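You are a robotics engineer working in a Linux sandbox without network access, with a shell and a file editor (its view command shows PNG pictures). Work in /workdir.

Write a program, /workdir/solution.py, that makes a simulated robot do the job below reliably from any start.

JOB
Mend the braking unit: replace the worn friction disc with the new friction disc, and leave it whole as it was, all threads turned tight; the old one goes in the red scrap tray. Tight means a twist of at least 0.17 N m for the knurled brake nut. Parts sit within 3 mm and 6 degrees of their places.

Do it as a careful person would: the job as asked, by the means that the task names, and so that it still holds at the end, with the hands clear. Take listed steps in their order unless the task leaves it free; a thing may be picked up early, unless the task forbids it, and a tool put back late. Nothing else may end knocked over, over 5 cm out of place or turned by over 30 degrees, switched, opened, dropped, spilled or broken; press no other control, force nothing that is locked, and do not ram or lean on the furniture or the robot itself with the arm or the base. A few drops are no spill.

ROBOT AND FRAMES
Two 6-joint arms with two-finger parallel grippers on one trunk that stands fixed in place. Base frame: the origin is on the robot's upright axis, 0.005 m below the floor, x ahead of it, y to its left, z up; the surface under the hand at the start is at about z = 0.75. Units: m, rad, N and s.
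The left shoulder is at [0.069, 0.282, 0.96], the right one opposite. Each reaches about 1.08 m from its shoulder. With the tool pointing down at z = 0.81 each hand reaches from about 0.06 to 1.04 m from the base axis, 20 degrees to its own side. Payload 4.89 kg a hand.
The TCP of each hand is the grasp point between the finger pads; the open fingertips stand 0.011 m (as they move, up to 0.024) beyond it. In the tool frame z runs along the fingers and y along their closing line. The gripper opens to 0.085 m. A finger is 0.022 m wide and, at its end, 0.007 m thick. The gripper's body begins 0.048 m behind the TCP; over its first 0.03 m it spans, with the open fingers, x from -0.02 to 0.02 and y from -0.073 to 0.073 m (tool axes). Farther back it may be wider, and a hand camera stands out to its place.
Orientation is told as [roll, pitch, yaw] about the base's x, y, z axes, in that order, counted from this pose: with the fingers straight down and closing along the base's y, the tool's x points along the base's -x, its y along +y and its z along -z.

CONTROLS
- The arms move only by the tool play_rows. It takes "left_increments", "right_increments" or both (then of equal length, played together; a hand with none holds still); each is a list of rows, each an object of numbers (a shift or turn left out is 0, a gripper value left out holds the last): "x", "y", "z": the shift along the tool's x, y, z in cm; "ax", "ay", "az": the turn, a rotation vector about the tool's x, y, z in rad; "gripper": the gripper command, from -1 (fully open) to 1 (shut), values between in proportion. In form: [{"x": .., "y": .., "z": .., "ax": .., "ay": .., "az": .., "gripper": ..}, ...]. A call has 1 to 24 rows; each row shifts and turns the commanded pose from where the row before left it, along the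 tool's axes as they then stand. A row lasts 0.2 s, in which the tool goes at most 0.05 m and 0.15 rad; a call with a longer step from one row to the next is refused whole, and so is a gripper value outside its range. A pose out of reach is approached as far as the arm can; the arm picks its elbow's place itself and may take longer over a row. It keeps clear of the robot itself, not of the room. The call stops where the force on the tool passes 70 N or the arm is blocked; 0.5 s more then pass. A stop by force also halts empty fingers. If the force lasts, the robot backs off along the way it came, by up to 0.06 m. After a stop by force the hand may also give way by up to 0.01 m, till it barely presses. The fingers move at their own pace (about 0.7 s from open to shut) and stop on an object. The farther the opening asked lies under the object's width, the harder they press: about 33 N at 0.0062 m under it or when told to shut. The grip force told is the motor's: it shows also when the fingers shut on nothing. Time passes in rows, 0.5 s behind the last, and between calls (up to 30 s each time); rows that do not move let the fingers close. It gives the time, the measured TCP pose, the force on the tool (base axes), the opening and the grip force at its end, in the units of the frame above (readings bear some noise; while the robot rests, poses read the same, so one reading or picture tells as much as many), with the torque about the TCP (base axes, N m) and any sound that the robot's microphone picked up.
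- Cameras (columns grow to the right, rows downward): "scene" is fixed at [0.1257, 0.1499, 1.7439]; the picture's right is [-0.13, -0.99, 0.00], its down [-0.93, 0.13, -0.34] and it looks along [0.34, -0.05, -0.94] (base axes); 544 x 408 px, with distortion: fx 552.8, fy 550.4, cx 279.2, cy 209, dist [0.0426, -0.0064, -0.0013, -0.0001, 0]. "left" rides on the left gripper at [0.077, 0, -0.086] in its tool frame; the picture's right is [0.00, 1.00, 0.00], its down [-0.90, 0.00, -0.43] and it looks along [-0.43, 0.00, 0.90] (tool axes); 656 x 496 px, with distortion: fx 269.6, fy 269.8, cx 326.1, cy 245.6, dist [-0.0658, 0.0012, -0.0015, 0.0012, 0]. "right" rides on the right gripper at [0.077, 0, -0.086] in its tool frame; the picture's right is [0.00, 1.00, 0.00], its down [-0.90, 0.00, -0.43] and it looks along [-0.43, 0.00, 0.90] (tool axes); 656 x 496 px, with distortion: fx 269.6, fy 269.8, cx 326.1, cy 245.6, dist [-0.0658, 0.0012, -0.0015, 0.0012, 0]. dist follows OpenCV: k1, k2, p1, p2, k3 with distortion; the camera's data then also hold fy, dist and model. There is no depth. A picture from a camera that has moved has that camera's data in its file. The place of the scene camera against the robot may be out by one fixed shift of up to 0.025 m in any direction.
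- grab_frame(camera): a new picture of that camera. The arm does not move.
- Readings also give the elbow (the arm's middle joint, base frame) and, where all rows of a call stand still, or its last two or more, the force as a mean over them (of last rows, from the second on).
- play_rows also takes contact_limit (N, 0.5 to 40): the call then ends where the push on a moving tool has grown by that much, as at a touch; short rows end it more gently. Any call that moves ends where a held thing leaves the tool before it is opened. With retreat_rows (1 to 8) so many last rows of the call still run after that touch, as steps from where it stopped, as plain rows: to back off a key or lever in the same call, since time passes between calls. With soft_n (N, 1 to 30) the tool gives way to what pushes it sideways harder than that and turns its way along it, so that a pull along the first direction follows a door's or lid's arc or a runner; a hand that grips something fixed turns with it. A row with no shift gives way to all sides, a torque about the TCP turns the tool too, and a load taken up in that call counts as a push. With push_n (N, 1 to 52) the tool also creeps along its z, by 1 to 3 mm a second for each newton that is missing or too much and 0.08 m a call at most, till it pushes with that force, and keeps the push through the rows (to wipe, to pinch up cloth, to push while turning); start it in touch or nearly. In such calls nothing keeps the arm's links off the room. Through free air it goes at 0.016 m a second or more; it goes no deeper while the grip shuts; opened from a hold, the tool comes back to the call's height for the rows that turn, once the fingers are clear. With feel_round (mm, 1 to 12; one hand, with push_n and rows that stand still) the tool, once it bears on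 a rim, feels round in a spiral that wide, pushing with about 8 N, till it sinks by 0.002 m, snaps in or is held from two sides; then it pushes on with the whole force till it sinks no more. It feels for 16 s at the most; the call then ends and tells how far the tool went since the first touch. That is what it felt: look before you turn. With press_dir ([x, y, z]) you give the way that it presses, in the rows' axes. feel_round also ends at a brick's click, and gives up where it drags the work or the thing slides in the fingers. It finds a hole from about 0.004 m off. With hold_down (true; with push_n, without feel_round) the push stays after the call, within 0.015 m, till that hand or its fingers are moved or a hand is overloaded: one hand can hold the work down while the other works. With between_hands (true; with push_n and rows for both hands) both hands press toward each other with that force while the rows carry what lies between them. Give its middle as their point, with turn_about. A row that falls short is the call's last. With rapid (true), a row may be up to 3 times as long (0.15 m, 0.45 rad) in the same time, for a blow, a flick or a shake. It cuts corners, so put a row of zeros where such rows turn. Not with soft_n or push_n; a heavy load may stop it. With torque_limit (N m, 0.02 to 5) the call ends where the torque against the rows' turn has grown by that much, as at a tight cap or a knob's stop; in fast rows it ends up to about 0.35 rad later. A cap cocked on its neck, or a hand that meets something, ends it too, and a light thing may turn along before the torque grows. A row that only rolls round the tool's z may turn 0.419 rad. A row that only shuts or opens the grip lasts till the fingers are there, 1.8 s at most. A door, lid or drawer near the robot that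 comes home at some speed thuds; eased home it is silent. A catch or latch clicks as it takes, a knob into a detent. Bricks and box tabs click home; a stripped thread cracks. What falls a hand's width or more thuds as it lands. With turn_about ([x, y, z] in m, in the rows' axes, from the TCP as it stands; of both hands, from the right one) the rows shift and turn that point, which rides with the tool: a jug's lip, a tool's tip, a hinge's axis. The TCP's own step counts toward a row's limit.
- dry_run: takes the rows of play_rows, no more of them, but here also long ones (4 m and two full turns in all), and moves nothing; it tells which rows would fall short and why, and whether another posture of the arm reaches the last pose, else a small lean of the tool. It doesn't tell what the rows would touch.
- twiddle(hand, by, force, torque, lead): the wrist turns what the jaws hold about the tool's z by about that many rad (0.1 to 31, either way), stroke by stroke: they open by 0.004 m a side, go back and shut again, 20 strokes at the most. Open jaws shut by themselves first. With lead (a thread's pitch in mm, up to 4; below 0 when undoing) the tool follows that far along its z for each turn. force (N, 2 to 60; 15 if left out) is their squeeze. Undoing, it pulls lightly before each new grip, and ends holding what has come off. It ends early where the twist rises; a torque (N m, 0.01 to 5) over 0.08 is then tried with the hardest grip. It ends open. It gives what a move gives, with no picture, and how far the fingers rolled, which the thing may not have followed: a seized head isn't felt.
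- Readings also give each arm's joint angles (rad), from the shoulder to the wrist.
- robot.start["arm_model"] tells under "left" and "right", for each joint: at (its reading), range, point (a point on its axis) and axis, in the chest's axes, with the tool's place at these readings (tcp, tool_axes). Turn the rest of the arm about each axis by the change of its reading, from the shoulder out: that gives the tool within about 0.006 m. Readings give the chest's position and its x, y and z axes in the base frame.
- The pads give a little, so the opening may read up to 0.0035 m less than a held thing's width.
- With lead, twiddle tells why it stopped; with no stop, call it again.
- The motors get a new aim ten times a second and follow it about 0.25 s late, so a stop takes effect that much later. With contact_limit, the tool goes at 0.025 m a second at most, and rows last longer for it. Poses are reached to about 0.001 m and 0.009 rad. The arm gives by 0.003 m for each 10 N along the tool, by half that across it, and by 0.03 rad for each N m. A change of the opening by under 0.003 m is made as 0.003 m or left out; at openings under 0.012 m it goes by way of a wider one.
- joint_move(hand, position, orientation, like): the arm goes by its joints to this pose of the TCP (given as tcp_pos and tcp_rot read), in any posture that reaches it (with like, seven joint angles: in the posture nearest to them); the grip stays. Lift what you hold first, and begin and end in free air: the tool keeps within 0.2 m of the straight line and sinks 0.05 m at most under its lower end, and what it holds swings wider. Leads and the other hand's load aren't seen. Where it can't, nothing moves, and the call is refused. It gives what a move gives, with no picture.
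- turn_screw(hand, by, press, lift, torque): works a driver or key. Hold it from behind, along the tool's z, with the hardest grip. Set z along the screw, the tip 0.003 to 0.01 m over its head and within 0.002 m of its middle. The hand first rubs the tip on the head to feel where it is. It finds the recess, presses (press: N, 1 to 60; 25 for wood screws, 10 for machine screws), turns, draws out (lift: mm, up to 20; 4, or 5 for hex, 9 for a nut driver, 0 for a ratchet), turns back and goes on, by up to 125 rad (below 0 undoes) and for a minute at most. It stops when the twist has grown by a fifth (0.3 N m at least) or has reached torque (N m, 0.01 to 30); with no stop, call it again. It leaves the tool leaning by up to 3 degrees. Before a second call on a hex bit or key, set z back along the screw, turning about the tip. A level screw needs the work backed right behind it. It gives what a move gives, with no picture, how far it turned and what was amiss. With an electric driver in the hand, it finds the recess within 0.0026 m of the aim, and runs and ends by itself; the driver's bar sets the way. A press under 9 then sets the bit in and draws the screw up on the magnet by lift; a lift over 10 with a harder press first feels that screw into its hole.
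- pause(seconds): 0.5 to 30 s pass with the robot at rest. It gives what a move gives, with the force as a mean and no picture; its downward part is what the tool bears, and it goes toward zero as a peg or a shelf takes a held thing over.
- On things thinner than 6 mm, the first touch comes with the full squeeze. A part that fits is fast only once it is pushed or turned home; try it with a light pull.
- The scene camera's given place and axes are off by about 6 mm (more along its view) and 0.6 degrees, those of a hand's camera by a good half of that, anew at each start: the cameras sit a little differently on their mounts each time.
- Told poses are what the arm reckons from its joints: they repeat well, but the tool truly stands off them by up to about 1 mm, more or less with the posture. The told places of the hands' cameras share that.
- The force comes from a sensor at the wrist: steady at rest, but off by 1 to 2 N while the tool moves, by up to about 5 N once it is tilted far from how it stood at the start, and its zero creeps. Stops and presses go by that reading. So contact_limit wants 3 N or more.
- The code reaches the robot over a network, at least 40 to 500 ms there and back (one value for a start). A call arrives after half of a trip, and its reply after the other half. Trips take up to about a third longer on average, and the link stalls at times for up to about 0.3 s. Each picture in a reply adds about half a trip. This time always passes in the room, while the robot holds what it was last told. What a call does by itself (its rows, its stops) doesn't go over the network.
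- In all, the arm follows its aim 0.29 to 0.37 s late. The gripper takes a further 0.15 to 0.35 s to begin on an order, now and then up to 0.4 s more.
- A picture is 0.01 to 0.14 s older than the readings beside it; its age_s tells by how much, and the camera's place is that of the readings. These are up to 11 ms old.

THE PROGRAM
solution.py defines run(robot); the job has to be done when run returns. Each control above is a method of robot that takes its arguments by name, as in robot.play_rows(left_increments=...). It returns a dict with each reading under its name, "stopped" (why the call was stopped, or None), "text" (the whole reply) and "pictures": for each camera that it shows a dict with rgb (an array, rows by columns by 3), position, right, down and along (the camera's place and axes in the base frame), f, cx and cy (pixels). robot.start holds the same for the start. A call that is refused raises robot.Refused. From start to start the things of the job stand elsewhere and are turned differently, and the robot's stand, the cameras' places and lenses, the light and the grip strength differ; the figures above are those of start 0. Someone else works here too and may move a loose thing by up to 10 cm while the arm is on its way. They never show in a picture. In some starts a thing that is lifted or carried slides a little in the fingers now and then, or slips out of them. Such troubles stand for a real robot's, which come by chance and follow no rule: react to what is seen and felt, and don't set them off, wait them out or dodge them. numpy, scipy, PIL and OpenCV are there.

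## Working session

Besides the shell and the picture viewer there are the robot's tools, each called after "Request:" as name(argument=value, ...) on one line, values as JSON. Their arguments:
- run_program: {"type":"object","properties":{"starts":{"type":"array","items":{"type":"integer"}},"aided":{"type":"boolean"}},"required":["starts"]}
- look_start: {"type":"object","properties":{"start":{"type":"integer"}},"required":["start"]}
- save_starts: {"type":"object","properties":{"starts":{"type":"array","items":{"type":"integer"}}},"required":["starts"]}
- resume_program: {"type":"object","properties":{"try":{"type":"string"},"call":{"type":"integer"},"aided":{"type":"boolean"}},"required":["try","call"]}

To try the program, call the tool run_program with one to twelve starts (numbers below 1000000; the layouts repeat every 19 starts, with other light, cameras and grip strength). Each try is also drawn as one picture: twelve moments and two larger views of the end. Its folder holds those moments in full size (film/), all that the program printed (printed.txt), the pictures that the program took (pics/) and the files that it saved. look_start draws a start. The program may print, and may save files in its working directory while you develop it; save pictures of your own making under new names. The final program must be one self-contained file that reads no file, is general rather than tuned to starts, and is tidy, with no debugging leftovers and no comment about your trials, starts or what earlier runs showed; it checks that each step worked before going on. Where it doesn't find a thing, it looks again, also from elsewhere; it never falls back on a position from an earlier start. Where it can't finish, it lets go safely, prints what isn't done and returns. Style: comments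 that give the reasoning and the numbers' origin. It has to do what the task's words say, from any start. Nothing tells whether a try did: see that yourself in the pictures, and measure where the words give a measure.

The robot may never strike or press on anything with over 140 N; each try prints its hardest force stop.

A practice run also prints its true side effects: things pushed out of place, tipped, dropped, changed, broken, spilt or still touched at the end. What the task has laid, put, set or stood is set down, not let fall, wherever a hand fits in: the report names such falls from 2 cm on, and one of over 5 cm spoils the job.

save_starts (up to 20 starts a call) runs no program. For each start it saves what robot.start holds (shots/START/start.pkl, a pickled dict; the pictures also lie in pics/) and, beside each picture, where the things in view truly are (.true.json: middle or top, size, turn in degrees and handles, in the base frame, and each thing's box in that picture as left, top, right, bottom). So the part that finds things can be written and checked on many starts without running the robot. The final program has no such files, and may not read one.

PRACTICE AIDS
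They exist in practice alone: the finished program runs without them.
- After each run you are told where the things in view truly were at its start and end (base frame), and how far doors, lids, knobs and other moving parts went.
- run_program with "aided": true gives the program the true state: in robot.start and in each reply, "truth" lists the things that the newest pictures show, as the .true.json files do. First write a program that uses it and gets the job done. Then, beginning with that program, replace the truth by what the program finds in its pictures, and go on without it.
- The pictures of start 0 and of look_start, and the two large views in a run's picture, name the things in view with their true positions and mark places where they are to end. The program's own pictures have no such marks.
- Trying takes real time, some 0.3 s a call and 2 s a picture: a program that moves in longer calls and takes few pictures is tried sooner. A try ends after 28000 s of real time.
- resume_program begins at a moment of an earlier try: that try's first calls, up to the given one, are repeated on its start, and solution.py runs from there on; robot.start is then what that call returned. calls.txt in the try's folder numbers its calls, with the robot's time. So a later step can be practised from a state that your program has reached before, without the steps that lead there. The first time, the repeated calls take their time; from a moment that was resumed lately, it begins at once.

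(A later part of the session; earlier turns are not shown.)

```bash
cd /workdir && ls runs/026_start137 runs/026_start137/film; ls runs/026_start137/pics | wc -l; head -c 1500 runs/026_start137/calls.txt; cat dev/p0_head.py dev/p1b_kinds.py
```

```text
runs/026_start137:
calls.txt
film
film.png
pics
printed.txt
solution.py

runs/026_start137/film:
00_0s.png
01_78s.png
02_134s.png
03_275s.png
04_432s.png
05_741s.png
06_915s.png
07_1252s.png
08_1545s.png
09_2122s.png
10_2482s.png
11_2888s.png
232
1 3.4 s play_rows
2 6.5 s play_rows
3 7.9 s play_rows
4 8.1 s grab_frame
5 13.0 s play_rows
6 14.8 s play_rows
7 15.0 s grab_frame
8 16.5 s play_rows
9 18.3 s play_rows
10 18.4 s grab_frame
11 23.3 s play_rows
12 23.4 s grab_frame
13 28.3 s play_rows
14 28.4 s grab_frame
15 29.9 s play_rows
16 31.7 s play_rows
17 31.8 s grab_frame
18 36.2 s play_rows
19 38.3 s play_rows
20 38.4 s grab_frame
21 40.5 s play_rows
22 42.9 s play_rows
23 44.1 s play_rows
24 45.9 s play_rows
25 50.7 s play_rows
26 50.8 s grab_frame
27 55.7 s play_rows
28 55.8 s grab_frame
29 60.7 s play_rows
30 60.8 s grab_frame
31 65.5 s play_rows
32 69.5 s play_rows
33 69.7 s grab_frame
34 71.7 s play_rows
35 71.8 s grab_frame
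36 76.1 s play_rows
37 78.3 s play_rows
38 78.4 s grab_frame
39 82.4 s play_rows
40 82.6 s grab_frame
41 86.6 s play_rows
42 86.8 s grab_frame
43 89.4 s play_rows
44 93.8 s play_rows
45 93.9 s grab_frame
46 96.0 s play_rows
47 96.1 s grab_frame
48 100.8 s play_rows
49 103.0 s play_rows
50 103.1 s grab_frame
51 107.2 s play_rows
52 107.3 s grab_frame
53 111.4 s play_rows
54 111.6 s grab_frame
55 113.6 s play_rows
56 118.2 s play_rows
57 118.3 s grab_frame
58 119.9 s play_rows
59 122.1 s play_rows
60 122.2 s grab_frame
61 124.7 s play_rows
62 126.5 s play_rows
63 128.9 s play_rows
64 130.3 s play_rows
65 134.5 s play_rows
66 135.8 s play_rows
67 139.6 s play_rows
68 141.8 s play_rows
69 141.9 s grab_frame
70 145.5 s play_rows
71 146.7 s play_rows
72 148.4 s play_rows
73 150.0 s play_rows
74 1"""Mend the braking unit: swap the worn friction disc for the new one.

The leaflet gives the stack, bottom to top: hex shaft and three studs, friction disc, pressure
plate, three knurled nuts, red cover.  The left hand takes it apart from the top, parks the parts
on bare table, sets the worn disc in the scrap tray and builds the stack up again.

Everything is located by fitting the known outlines of the parts to edges in the hand camera's
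pictures, afresh before each grasp and each placing, since things may be moved and may slip.
Poses are 4 x 4 matrices.  A part's frame lies in the middle of its foot, with z up its axis.
"""
from collections import namedtuple
from functools import cache, partial
from itertools import chain, product

import cv2
import numpy as np
from scipy.spatial.transform import Rotation

UP = np.array([0.0, 0.0, 1.0])


# ---------------------------------------------------------------------------------------- poses

def pose(position=(0, 0, 0), turn=(0, 0, 0)):
    """The pose with this position and rotation vector."""
    result = np.eye(4)
    result[:3, :3] = Rotation.from_rotvec(np.array(turn, float)).as_matrix()
    result[:3, 3] = position
    return result


def upright(position, yaw=0.0):
    return pose(position, (0, 0, yaw))


def raised(frame, height):
    return pose((0, 0, height)) @ frame


def apply(frame, points):
    return np.asarray(points, float) @ frame[:3, :3].T + frame[:3, 3]


def relative(frame, other):
    """The pose `other` as seen from `frame`."""
    return np.linalg.solve(frame, other)


def turn_of(frame):
    return Rotation.from_matrix(frame[:3, :3]).as_rotvec()


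def tilt_of(frame):
    return float(np.arccos(np.clip(frame[2, 2], -1, 1)))


def yaw_of(frame):
    """The turn about the frame's own z that is left when its tilt is taken out."""
    return float(np.arctan2(frame[1, 0] - frame[0, 1], frame[0, 0] + frame[1, 1]))


def tipping(frame, tilt):
    """The least turn that gives the frame's z this tilt."""
    way = np.arctan2(frame[1, 2], frame[0, 2])
    return (tilt - tilt_of(frame)) * np.array([-np.sin(way), np.cos(way), 0])


def wrap(angle, period=2 * np.pi):
    return (angle + period / 2) % period - period / 2


def flat_distance(frame, other):
    return float(np.linalg.norm(frame[:2, 3] - other[:2, 3]))



def ramp(values, low, high):
    return np.clip((values - low) / (high - low), 0, 1)


def shares(colours):
    """Red, green and blue as shares of their sum, which light and shade leave alone."""
    return colours / (colours.sum(-1, keepdims=True) + 15)


# How likely a colour is to be a thing's.  The limits are wide, since the colours shift from start
# to start; colours only propose and veto, and outlines decide.

def red(colours):
    r, g, b = np.moveaxis(shares(colours), -1, 0)
    return ramp(r - np.maximum(g, b), 0.06, 0.14) * ramp(g - b, 0.16, 0.1)


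def golden(colours):
    r, g, b = np.moveaxis(shares(colours), -1, 0)
    return ramp(np.minimum(r, g) - b, 0.01, 0.07)


def grey(colours):
    r, g, b = np.moveaxis(shares(colours), -1, 0)
    return ramp(r - b, 0.14, 0.08)


# A line along which the jaws can take a part: across its axis, or off that through a wall.
Grip = namedtuple("Grip", "width height slope offset", defaults=(0, 0))


class Kind:
    """What a thing looks like, and how it can be held.

    rounds, marks: outlines that do not, and that do, show its turn; period: the turn after which
    it looks the same; colour, radius, middle: colour, size and height of its bulk; grips: the
    best first; rests: the tilts at which it stays put; hollows: what is cut out of its solids.
    """

    def __init__(self, rounds, marks, solids, period, colour, radius, middle, grips=(), rests=(0,), hollows=()):
        self.rounds = Shape(rounds, solids) if rounds else None
        self.shape = Shape(rounds + marks, solids)
        self.height = max(solid[4] for solid in solids)
        self.period, self.colour, self.radius, self.middle = period, colour, radius, middle * UP
        self.grips, self.rests, self.hollows = grips, rests, hollows

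    def gaps(self, points, frame):
        """How far points lie from the material of such a thing in this pose."""
        return np.maximum(distances(points, self.shape.solids, frame), -distances(points, self.hollows, frame))

    def extent(self, frame):
        """The heights of the lowest and the highest point of such a thing in this pose."""
        heights = [apply(frame, (x, y, z))[2] + side * radius * np.sin(tilt_of(frame))
                   for x, y, radius, *ends in self.shape.solids for z in ends[:2] for side in (-1, 1)]
        return min(heights), max(heights)


STUDS = on_circle(0.037, 3)
HEXAGON = on_circle(0.0083, 6)      # the shaft's corners point at the studs

# Heights over the table at which each part's foot sits in the unit.
COVER_SEAT, DISC_SEAT, PLATE_SEAT, NUT_SEAT = 0.043, 0.066, 0.075, 0.081
STUD_TOP = 0.090
NUT_WIDTH = 0.020
THREAD, PITCH = 0.006, 0.001        # a nut runs six turns, and then stands on the stud's point
TRAY_FLOOR = 0.004
STANDS, LIES, HEADSTAND = 0.0, np.pi / 2, np.pi
ON_KNOB = 2.68          # upside down, the cover rests on its knob and its shoulder

COVER_TOP = [ring(0.0523, 0.0705, REDDER, count=72),
             *[polygon(rectangle(0.025, 0.0045, y), 0.0722, GREENER) for y in (-0.03, 0.03)]]
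COVER = Kind([COVER_TOP[0], flank(0.0525, 0, 0.07, REDDER, 12), ring(0.0523, 0.0005, REDDER, facing=-1),
              flank(0.0133, 0.073, 0.091, DARKER, 14), ring(0.0128, 0.072, DARKER, count=24, facing=-1)],
             COVER_TOP[1:],
             [(0, 0, 0.0523, 0.0005, 0.0705), (0, 0, 0.0128, 0.07, 0.092)],
             np.pi, red, 0.0525, 0.05, [Grip(0.026, 0.0825), Grip(0.0025, 0.005, offset=0.0512)],
             (STANDS, LIES, ON_KNOB), [(0, 0, 0.05, -1, 0.068)])
NUT = Kind([ring(0.0097, 0.0254, count=32), ring(0.0032, 0.026, DARKER, count=20),
            flank(0.0096, 0.014, 0.026, YELLOWER), ring(0.0096, 0.0145, count=20, facing=-1),
            flank(0.0065, 0, 0.014, YELLOWER, 7), ring(0.0064, 0, count=24, facing=-1),
            ring(0.0032, 0, DARKER, count=20, facing=-1)], [],
           [(0, 0, 0.0065, 0, 0.015), (0, 0, 0.0096, 0.0145, 0.0254), (0, 0, 0.003, 0.02, 0.026)],
           None, golden, 0.011, 0.015, [Grip(NUT_WIDTH, 0.02), Grip(0.026, 0.013, LIES), Grip(0.013, 0.004)],
           (STANDS, LIES, HEADSTAND))
PLATE = Kind([ring(0.0429, 0.006), ring(0.0154, 0.018, count=36), ring(0.0206, 0.018, count=24),
              ring(0.021, 0.006, count=24, facing=-1), ring(0.0429, 0, facing=-1), ring(0.0154, 0, facing=-1)],
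             [ring(0.0036, z, at=stud, count=12, facing=way) for stud in STUDS for z, way in ((0.006, 1), (0, -1))],
             [(0, 0, 0.043, 0, 0.006), (0, 0, 0.0206, 0.006, 0.018)],
             2 * np.pi / 3, grey, 0.043, 0.006, [Grip(0.042, 0.012), Grip(0.031, 0.003, offset=0.0275)],
             (STANDS, HEADSTAND), [(0, 0, 0.0154, -1, 1)])
TRAY = Kind([], [polygon(rectangle(0.07, 0.06), 0.025, REDDER, 0.006)], [(0, 0, 0, 0, 0.025, (0.07, 0.06))],
            np.pi, red, 0.068, 0.02, hollows=[(0, 0, 0, TRAY_FLOOR, 1, (0.067, 0.057))])

# The leaflet leans on a stand.  Its frame lies in its face, in the middle one of three red pictures.
LEAFLET_SLOPE, PICTURE_HEIGHT = 0.98, 0.076
LEAFLET = Kind([], [polygon(np.add(rectangle(0.21, 0.158), (0.022, 0.073)), 0, REDDER, 0.01)],
               [(0.022, 0.073, 0, -0.16, 0, (0.21, 0.158))], 2 * np.pi, red, 0.037, 0)


def disc_kind(colour, lining, hub):
    return Kind([ring(0.0289, 0.009, lining), ring(0.0289, 0.0005, lining, facing=-1),
                 ring(0.0141, 0.02, hub, count=36), flank(0.014, 0.009, 0.02, hub),
                 ring(0.0141, 0, hub, count=36, facing=-1), ring(0.0077, 0, count=24, facing=-1)],
                [polygon(HEXAGON, 0.02, DARKER, 0.0014)],
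                [(0, 0, 0.029, 0.0005, 0.009), (0, 0, 0.014, 0.009, 0.02)],
                np.pi / 3, colour, 0.029, 0.008, [Grip(0.028, 0.0145), Grip(0.058, 0.0045)],
                (STANDS, LIES, HEADSTAND))


NEW_DISC = disc_kind(golden, YELLOWER, BLUER)
WORN_DISC = disc_kind(grey, ANY, ANY)


# What is fixed to the unit, for the hand to keep off: base, flange, body, armature, shaft, studs.
UNIT_SOLIDS = [(0, 0, 0.005, 0, 0.016, (0.07, 0.06)), (0, 0, 0.02, 0, COVER_SEAT, (0.035, 0.035)),
               (0, 0, 0.0486, 0, 0.06), (0, 0, 0.0425, 0, DISC_SEAT), (0, 0, 0.008, 0, 0.086),
               *[(*stud, 0.0045, 0, STUD_TOP) for stud in STUDS]]


def unit_kind(disc, plate, nuts):
    """The open unit, with or without disc and plate, and with nuts on the studs listed."""
    flange = [(x * np.cos(a) - y * np.sin(a), x * np.sin(a) + y * np.cos(a))
              for a in np.arange(4) * np.pi / 2 for x, y in ((0.0552, -0.041), (0.0552, 0.041))]
    rounds = [ring(0.0486, 0.0593, YELLOWER)]
    marks = [polygon(flange, 0.0415, DARKER, 0.009)]
    marks += [ring(0.0038, 0.0158, DARKER, bolt, 12) for bolt in rectangle(0.0657, 0.0557)]
    solids = [(0, 0, 0.055, 0.012, 0.041), (0, 0, 0.0486, 0.041, 0.0593), (0, 0, 0.0425, 0.06, 0.066)]
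    if plate:
        rounds += [ring(0.043, NUT_SEAT), ring(0.0155, PLATE_SEAT + PLATE.height, DARKER)]
        solids += [(0, 0, 0.043, PLATE_SEAT, NUT_SEAT), (0, 0, 0.021, NUT_SEAT, 0.086)]
    else:
        rounds += [ring(0.0425, DISC_SEAT, BLUER)]
        solids += [(*stud, 0.0045, DISC_SEAT, STUD_TOP) for stud in STUDS]
    if disc:
        marks += [polygon(HEXAGON, DISC_SEAT + NEW_DISC.height, DARKER, 0.0014)]
    else:
        marks += [ring(0.0032, 0.0844, count=24)]   # the bright end of the shaft
    for stud in STUDS[sorted(nuts)]:
        marks += [ring(0.0033, NUT_SEAT + NUT.height, DARKER, stud, 24)]
        solids += [(*stud, 0.01, NUT_SEAT, NUT_SEAT + NUT.height)]
    return Kind(rounds, marks, solids, np.pi, grey, 0.043, NUT_SEAT if plate else DISC_SEAT)
```

View /workdir/runs/026_start137/film.png

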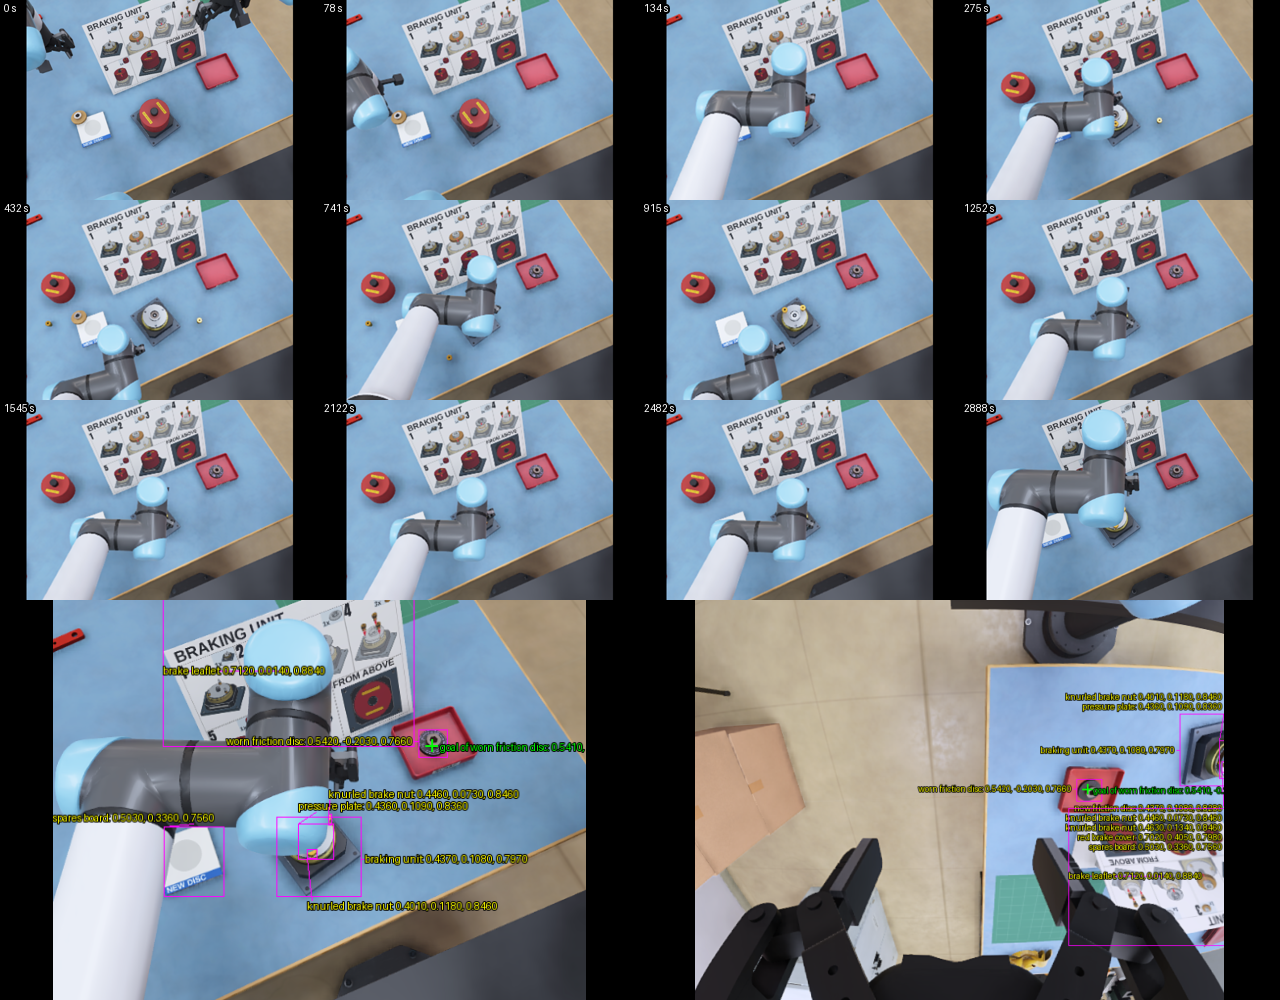

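```bash
cd /workdir && cat dev/p4_find.py
```

```text
# ---------------------------------------------------------------------------------------- finding

SURVEY_HEIGHT = 0.32    # the fingertips clear the leaflet, which stands 0.265 m high
LOOKING_GAP = 0.07      # the camera sees a whole part between the fingers


class Part:
    """A loose thing, its seat in the unit's frame, and where it was last seen or put."""

    def __init__(self, name, kind, seat=None):
        self.name, self.kind, self.seat = name, kind, seat
        self.frame = None
        self.handled = self.lost = False


class Finder:
    """Keeps track of the unit and the parts, and takes the hand about without meeting them."""

    def __init__(self, robot):
        self.robot, self.arm = robot, Arm(robot, "left")
        self.table = 0.75           # as told, till the cover has been touched
        self.unit = self.leaflet = None
        self.cover = Part("the cover", COVER, (0, 0, COVER_SEAT))
        self.plate = Part("the pressure plate", PLATE, (0, 0, PLATE_SEAT))
        self.worn = Part("the worn disc", WORN_DISC, (0, 0, DISC_SEAT))
        self.new = Part("the new disc", NEW_DISC, (0, 0, DISC_SEAT))
        self.nuts = [Part(f"nut {number}", NUT, (*stud, NUT_SEAT)) for number, stud in enumerate(STUDS, 1)]
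        self.tray = Part("the scrap tray", TRAY)
        self.parts = [self.cover, self.plate, self.worn, self.new, self.tray, *self.nuts]
        self.fitted = {self.cover, self.plate, self.worn, *self.nuts}
        self.close_views = []       # of the part that was located last
        self.overviews = []         # of the table round the unit

    def seat(self, part):
        return self.unit @ pose(part.seat)

    def others(self, part):
        return [other for other in self.parts if other is not part and other.frame is not None]

    def travel_height(self, hand=np.eye(4)):
        """The TCP's height at which a hand so turned, and its load, pass 15 mm over all parts."""
        arm, lowest = self.arm, lowest_point(hand, 0)
        tops = [part.kind.extent(part.frame)[1] for part in self.others(arm.load)]
        if arm.load:
            lowest = min(lowest, arm.load.kind.extent(hand @ arm.grip)[0])
        return max([self.table + NUT_SEAT + NUT.height, *tops]) + 0.015 + hand[2, 3] - lowest

    def leaflet_gaps(self, points):
        return np.full(len(points), np.inf) if self.leaflet is None else LEAFLET.gaps(points, self.leaflet)

    def past_leaflet(self, start, end, height):
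        """The least height, from this one up, at which the way between two poses clears the leaflet."""
        arm, balls = self.arm, [(0.095, 0.13)]      # this takes in the camera, however it is turned
        if arm.load:
            balls.append((apply(arm.grip, arm.load.kind.middle)[2], arm.load.kind.radius + 0.035))
        way = np.linspace(start[:3, 3], end[:3, 3], 20) * (1, 1, 0)
        while any(self.leaflet_gaps(way + (height + z) * UP).min() < radius for z, radius in balls):
            height += 0.01
        return height

    def at_height(self, hand, height):
        return self.arm.within_reach(raised(hand, height - hand[2, 3]))

    def travel(self, target):
        """Go up, across and down to a pose, and come to rest there.  A load is carried low."""
        arm = self.arm
        step = 0.03 if arm.load else 0.045
        if flat_distance(arm.aim, target) > 0.02 or np.linalg.norm(turn_of(relative(arm.aim, target))) > 0.4:
            ends = arm.aim, target
            height = max(max(self.travel_height(end), 0 if arm.load else end[2, 3]) for end in ends)
            height = self.past_leaflet(*ends, height)
            for end in ends:
                if abs(end[2, 3] - height) > 0.002:
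                    arm.move(self.at_height(end, height), step)
        arm.move(target, step, settle=True)

    def look_from(self, position, wrist=0.0):
        hand = self.arm.within_reach(self.arm.facing(position, wrist))
        self.travel(self.at_height(hand, self.past_leaflet(hand, hand, hand[2, 3])))
        return self.arm.look()

    def gaps(self, points, part):
        """How far points lie from the table, the leaflet, the trunk, the unit and all parts but this one."""
        return np.min([points[:, 2] - self.table, self.leaflet_gaps(points),
                       distances(points, TRUNK, self.arm.chest), distances(points, UNIT_SOLIDS, self.unit),
                       *[other.kind.gaps(points, other.frame) for other in self.others(part) if not other.lost]], 0)

    def clearance(self, hand, gap, part):
        """The room round the hand and the wrist's housing."""
        balls, housing = hand_balls(gap), self.arm.posture(hand).housing
        gaps = self.gaps(np.vstack([apply(hand, balls[:, :3]), housing]), part)
        return float(np.min(gaps - np.r_[balls[:, 3], [HOUSING_RADIUS] * len(housing)]))

    # ---- the unit

    def find_cover(self):
        """Find the closed unit roughly: in the first pictures, else from other places."""
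        def views():
            if self.cover.frame is None:
                yield from map(View, self.robot.start["pictures"].values())
            else:
                yield self.look_from((*self.cover.frame[:2, 3], self.table + SURVEY_HEIGHT))
            for post in ((0.6, 0.1), (0.45, 0.5), (0.8, 0.35), (0.4, 0.05), (0.75, -0.1)):
                yield self.look_from((*post, self.table + SURVEY_HEIGHT))
                yield View(self.robot.grab_frame(camera="scene")["pictures"]["scene"])

        for view in views():
            for frame in self.covers_in(view, (0.6, 0.1), 0.6):
                return frame
        raise Mishap("the braking unit is not to be seen")

    def covers_in(self, view, centre, half):
        """The covers that stand level; those printed on the sloping leaflet do not."""
        zone = (*centre, self.table + COVER_SEAT), half, (0,)
        return [upright(frame[:3, 3], yaw_of(frame)) for frame in detect(COVER, [view], [zone])
                if tilt_of(frame) < 0.15]

    def calibrate(self):
        """Find the unit, the table's height and the true place of the hand's camera.

        The camera's told place is some 3 mm out.  Seen from all round the cover must stay put,
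        which fixes all of that but the height; a touch on the cover's knob gives the height.
        """
        arm, cover, top = self.arm, self.cover, Shape(COVER_TOP, COVER.shape.solids)
        arm.jaws(FULL_GAP)
        cover.frame = self.find_cover()
        view = self.look_from((*cover.frame[:2, 3], self.table + SURVEY_HEIGHT))
        for cover.frame in self.covers_in(view, cover.frame[:2, 3], 0.3):
            break
        else:
            raise Mishap("the unit is not where it seemed to be")
        knob = apply(cover.frame, COVER.height * UP)
        left = arm.facing(knob)[:3, 1]
        views = [self.look_from(knob + height * UP + aside * left, wrist) for height, aside, wrist in
                 ((0.12, 0.06, -1.9), (0.045, 0, -1.9), (0.045, 0, 0), (0.045, 0, 1.9), (0.12, -0.06, 1.9))]
        frame, nudge = fit_with_camera(top, cover.frame, views, [0.02, 0.02, 0.02, 0, 0, 0.2],
                                       [0.004] * 3 + [0.006] * 3, reaches=(16, 16, 12, 8, 5, 3, 2, 1.5, 1.5))
        for view in views:
            view.camera = view.camera @ nudge
        if min(match(top, frame, [view]) for view in views) < 0.7:
            raise Mishap("the pictures of the cover do not agree")
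        arm.correction, cover.frame = arm.correction @ nudge, frame

        self.touch_knob()
        error = self.height_over_knob()
        arm.move(raised(arm.aim, 0.016))
        arm.correction = relative(arm.told_mount, raised(arm.told_mount @ arm.correction, error))
        cover.frame = raised(frame, error)
        self.unit = raised(cover.frame, -COVER_SEAT)
        self.table = self.unit[2, 3]

    def find_leaflet(self):
        """Find the one tall thing that stands near the work, so as to keep off it."""
        over_unit = self.arm.facing((*self.unit[:2, 3], self.table + SURVEY_HEIGHT))
        for aside in (0, -0.15, 0.15):
            views = [self.look_from(apply(over_unit, (0, aside, 0)), wrist) for wrist in (-1.9, 0, 1.9)]
            self.leaflet = detect_leaflet(views, self.unit[:3, 3])
            if self.leaflet is not None:
                return
        print("no leaflet is in sight")

    def height_over_knob(self):
        return self.arm.hand[2, 3] - fingertip(0) - self.cover.frame[2, 3] - COVER.height

    def touch_knob(self):
        """Set the shut fingertips on the cover's knob."""
        view = self.look_from(apply(self.cover.frame, (COVER.height + 0.04) * UP))
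        if match(COVER.shape, self.cover.frame, [view], reach=3.0) < SEEN:
            raise Mishap("the unit has been moved")
        self.arm.jaws(0)
        if not self.arm.feel(-0.028 * UP, 4, fine=0.024) or abs(self.height_over_knob()) > 0.011:
            raise Mishap("the cover's knob was not felt where it was seen")

    def unit_kind(self):
        return unit_kind(self.worn in self.fitted or self.new in self.fitted, self.plate in self.fitted,
                         [number for number, nut in enumerate(self.nuts) if nut in self.fitted])

    def sight_unit(self, view):
        """Bring the unit's pose up to date from a picture; it is not bolted to the table."""
        kind, height = (COVER, COVER_SEAT) if self.cover in self.fitted else (self.unit_kind(), 0)
        guess = raised(self.unit, height)
        frame = fit(kind.shape, guess, [view], [0.003, 0.003, 0, 0, 0, 0.02], reaches=(5, 3, 2, 1.5))
        if match(kind.shape, frame, [view]) < SEEN:
            found = detect(kind, [view], [(guess[:3, 3], 0.25, (0,))], yaw_of(guess), loose=False)
            if not found:
                return False
            frame = found[0]
        self.unit = raised(frame, -height)
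        for part in self.fitted:
            part.frame = self.seat(part)
        return True

    def locate_unit(self):
        """Look at the unit from straight over it, and give that view."""
        self.arm.jaws(LOOKING_GAP)
        for rise, wrist in ((0, 0), (0, 0), (0.1, 0), (0, 0.8), (0.15, -0.8), (0, -0.8), (0, 0)):
            before = self.unit
            view = self.look_from((*before[:2, 3], self.travel_height() + rise), wrist)
            if self.sight_unit(view) and rise == 0 and flat_distance(before, self.unit) < 0.015:
                return view
        # A part that has slipped, or has not gone into its seat, may lie on the unit and hide it.
        if any(part.lost or flat_distance(part.frame, self.unit) < 0.1
               for part in self.others(None) if part not in self.fitted):
            return view
        raise Mishap("the unit is not to be seen")

    def is_seated(self, part, view):
        """Whether a picture shows a part in its seat, by a good margin on 3 mm and 6 degrees."""
        seat, shape = self.seat(part), part.kind.shape
        frame = fit(shape, seat, [view], [0.003, 0.003, 0, 0, 0, 0.1], reaches=(5, 3, 2, 1.5))
        error = relative(seat, frame)
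        return (match(shape, frame, [view]) > SEEN and np.linalg.norm(error[:3, 3]) < 0.0022
                and abs(yaw_of(error)) < np.radians(4.5))

    def nut_rise(self, nut, view):
        """How high over its seat a nut is seen on its stud, or None if it is not there."""
        frames = [raised(self.seat(nut), rise) for rise in np.arange(-0.001, 0.009, 0.0005)]
        frame = max(frames, key=lambda frame: match(NUT.shape, frame, [view], reach=1.5))
        frame = fit(NUT.shape, frame, [view], [0, 0, 0.002, 0, 0, 0], reaches=(2, 1.5))
        seen = match(NUT.shape, frame, [view], reach=2.0) > 0.7     # a bare stud has round outlines too
        return frame[2, 3] - self.seat(nut)[2, 3] if seen else None

    # ---- loose parts

    def search(self, part, views, around, half):
        """The poses at which views show a part about a place, save where its twins stand.

        A part that has been handled may have fallen, to the table or on the unit, and tumbled.
        """
        zones = [((*around[:2, 3], self.table), half, (0,))]
        if part.handled:
            zones += [(self.unit[:3, 3], 0.11, np.arange(0.008, 0.11, 0.012))]
        twins = [other.frame for other in self.others(part) if other.kind is part.kind]
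        yaw = 0.0 if part.frame is None else yaw_of(part.frame)
        return [frame for frame in detect(part.kind, views, zones, yaw, tumbled=part.handled)
                if part.kind.extent(frame)[0] > self.table - 0.006
                and all(np.linalg.norm(apply(frame - twin, part.kind.middle)) > 0.015 for twin in twins)]

    def survey(self, part):
        """Guesses at where a part is, from pairs of high pictures all round the unit.

        The search for the tray begins on the right hand's side, any other on the left hand's.
        """
        height = self.table + SURVEY_HEIGHT
        over_unit, side = self.arm.facing((*self.unit[:2, 3], height)), -1 if part is self.tray else 1
        posts = [] if part.frame is None else [(*part.frame[:2, 3], height)]
        posts += [apply(over_unit, (ahead, side * aside, 0)) for ahead, aside in
                  ((0.03, 0.28), (0.03, -0.28), (-0.15, 0), (-0.1, 0.5), (0.22, 0.2), (0.22, -0.2), (-0.1, -0.5))]
        for post, wrist in product(posts, (0, 1.3)):
            centre = self.arm.within_reach(self.arm.facing(post))
            views = [self.look_from(apply(centre, (0, aside, 0)), wrist) for aside in (-0.06, 0.06)]
            yield from self.search(part, views, centre, 0.45)

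    def inspect(self, part, guess):
        """Look for a part at and round a guess, from three sides; True if it was found.

        Turning the wrist swings the camera by 0.15 m, which gives heights to a millimetre.
        """
        for _ in range(3):
            over = *apply(guess, part.kind.middle)[:2], self.travel_height()
            side = np.copysign(1.5, self.arm.wrist)
            views = self.close_views = [self.look_from(over, wrist) for wrist in (side, 0, -side)]
            frame = refine(part.kind, guess, views, loose=True)
            seen = is_seen(part.kind, frame, views)
            # Unless it plainly stands as it was left, some other pose may explain the pictures better.
            if (not seen or match(part.kind.shape, frame, views) < 0.7 or max(tilt_of(guess), tilt_of(frame)) > 0.15
                    or np.linalg.norm(apply(frame - guess, part.kind.middle)) > 0.008):
                frame = next(iter(self.search(part, views, guess, 0.2)), frame if seen else None)
            if frame is None:
                return False
            part.frame = frame
            if flat_distance(frame, guess) < 0.04 and over[2] < self.travel_height() + 0.02:
                return True
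            guess = frame
        return False

    def locate(self, part):
        """Find a loose part: where it was last, else round there, else all about the unit."""
        self.arm.jaws(LOOKING_GAP)
        guesses = chain([] if part.frame is None else [part.frame], self.survey(part))
        if not any(self.inspect(part, guess) for guess in guesses):
            raise Mishap(f"{part.name} is not to be seen")
        part.lost = False
        if self.cover not in (part, *self.fitted):  # it is tall enough to be in the hand's way
            self.follow(self.cover, self.close_views)
        for nut in self.nuts:                       # a part that fell may have knocked a nut away
            if nut not in (part, *self.fitted) and flat_distance(nut.frame, part.frame) < 0.07:
                nut.lost = match(NUT.shape, nut.frame, self.close_views) < SEEN

    def follow(self, part, views):
        """Keep up with a part that stands on the table, should it have been moved by up to 0.1 m."""
        if match(part.kind.shape, part.frame, views, reach=3.0) < SEEN:
            zone = (*part.frame[:2, 3], self.table), 0.25, (0,)
            found = detect(part.kind, views, [zone], yaw_of(part.frame), loose=False)
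            part.frame = next((frame for frame in found if flat_distance(frame, part.frame) < 0.12), part.frame)

    # ---- room on the table

    def look_for_room(self, part):
        """Look over the table, from more places if need be, till a few spots are known for a part."""
        over_unit = self.arm.facing((*self.unit[:2, 3], self.table + SURVEY_HEIGHT))
        self.overviews = []
        for post in ((-0.06, 0), (-0.1, -0.15), (-0.1, 0.15), (-0.28, 0)):
            self.overviews.append(self.look_from(apply(over_unit, (*post, 0))))
            # A part that has to be turned over needs more choice, as the hand will lean far.
            if len(self.free_spots(part)) > (40 if tilt_of(part.frame) > 0.5 else 4):
                return

    def free_spots(self, part, spare=0.025):
        """Places on bare table near the unit, with so much room and reach to spare; the best first."""
        step = 0.004
        grid = level_grid(self.unit[:3, 3], self.table, 0.55, step)

        def away_from(place):
            return np.linalg.norm(grid[..., :2] - place[:2], axis=2)

        def depth(region):
            return cv2.distanceTransform(np.uint8(region), cv2.DIST_L2, 5) * step

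        from_unit = away_from(self.unit[:3, 3])
        known, in_sight = bare_table(self.overviews, grid, (from_unit > 0.1) & (from_unit < 0.17))
        known |= from_unit < 0.105
        # The table is convex, so it ends where the hull of its bare part does.
        patches = cv2.connectedComponents(np.uint8(known))[1]
        known = patches == patches[from_unit < 0.1][0]
        hull = cv2.convexHull(cv2.findNonZero(np.uint8(known)))
        inland = depth(cv2.fillConvexPoly(np.uint8(~in_sight), hull, 1))

        allowed = (from_unit > 0.14 + spare) & (np.abs(away_from(self.arm.base) - 0.61) < 0.3 - spare)
        allowed &= self.leaflet_gaps(grid.reshape(-1, 3) + 0.13 * UP).reshape(allowed.shape) > 0.1 + spare
        # The way there counts most, then the way back to the unit; round parts are kept far from the edge.
        cost = 0.7 * away_from(part.frame[:3, 3]) + 0.3 * from_unit - 0.8 * np.minimum(inland, 0.4)
        if part is self.cover:      # the hand has to fit between it and the unit, should a part fall there
            cost -= 4 * np.minimum(from_unit, 0.22)
        for other in self.others(part):
            if other not in self.fitted:
                apart = away_from(apply(other.frame, other.kind.middle))
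                allowed &= apart > other.kind.radius + part.kind.radius + 0.015 + spare
                known |= apart < other.kind.radius + 0.02
                if self.cover in (part, other):     # the camera hangs low enough to meet the cover
                    cost -= 6 * np.minimum(apart, 0.14)
        room = depth(known & (from_unit < 0.54))
        allowed &= room > max(part.kind.radius, 0.025) + spare
        cost = np.where(allowed, cost - 3 * np.minimum(room, 0.11), np.inf)     # the camera stands out 0.11 m
        spots = []
        while np.isfinite(cost.min()):
            spots.append(grid[np.unravel_index(cost.argmin(), cost.shape)])
            cost[away_from(spots[-1]) < 0.03] = np.inf
        return spots
```

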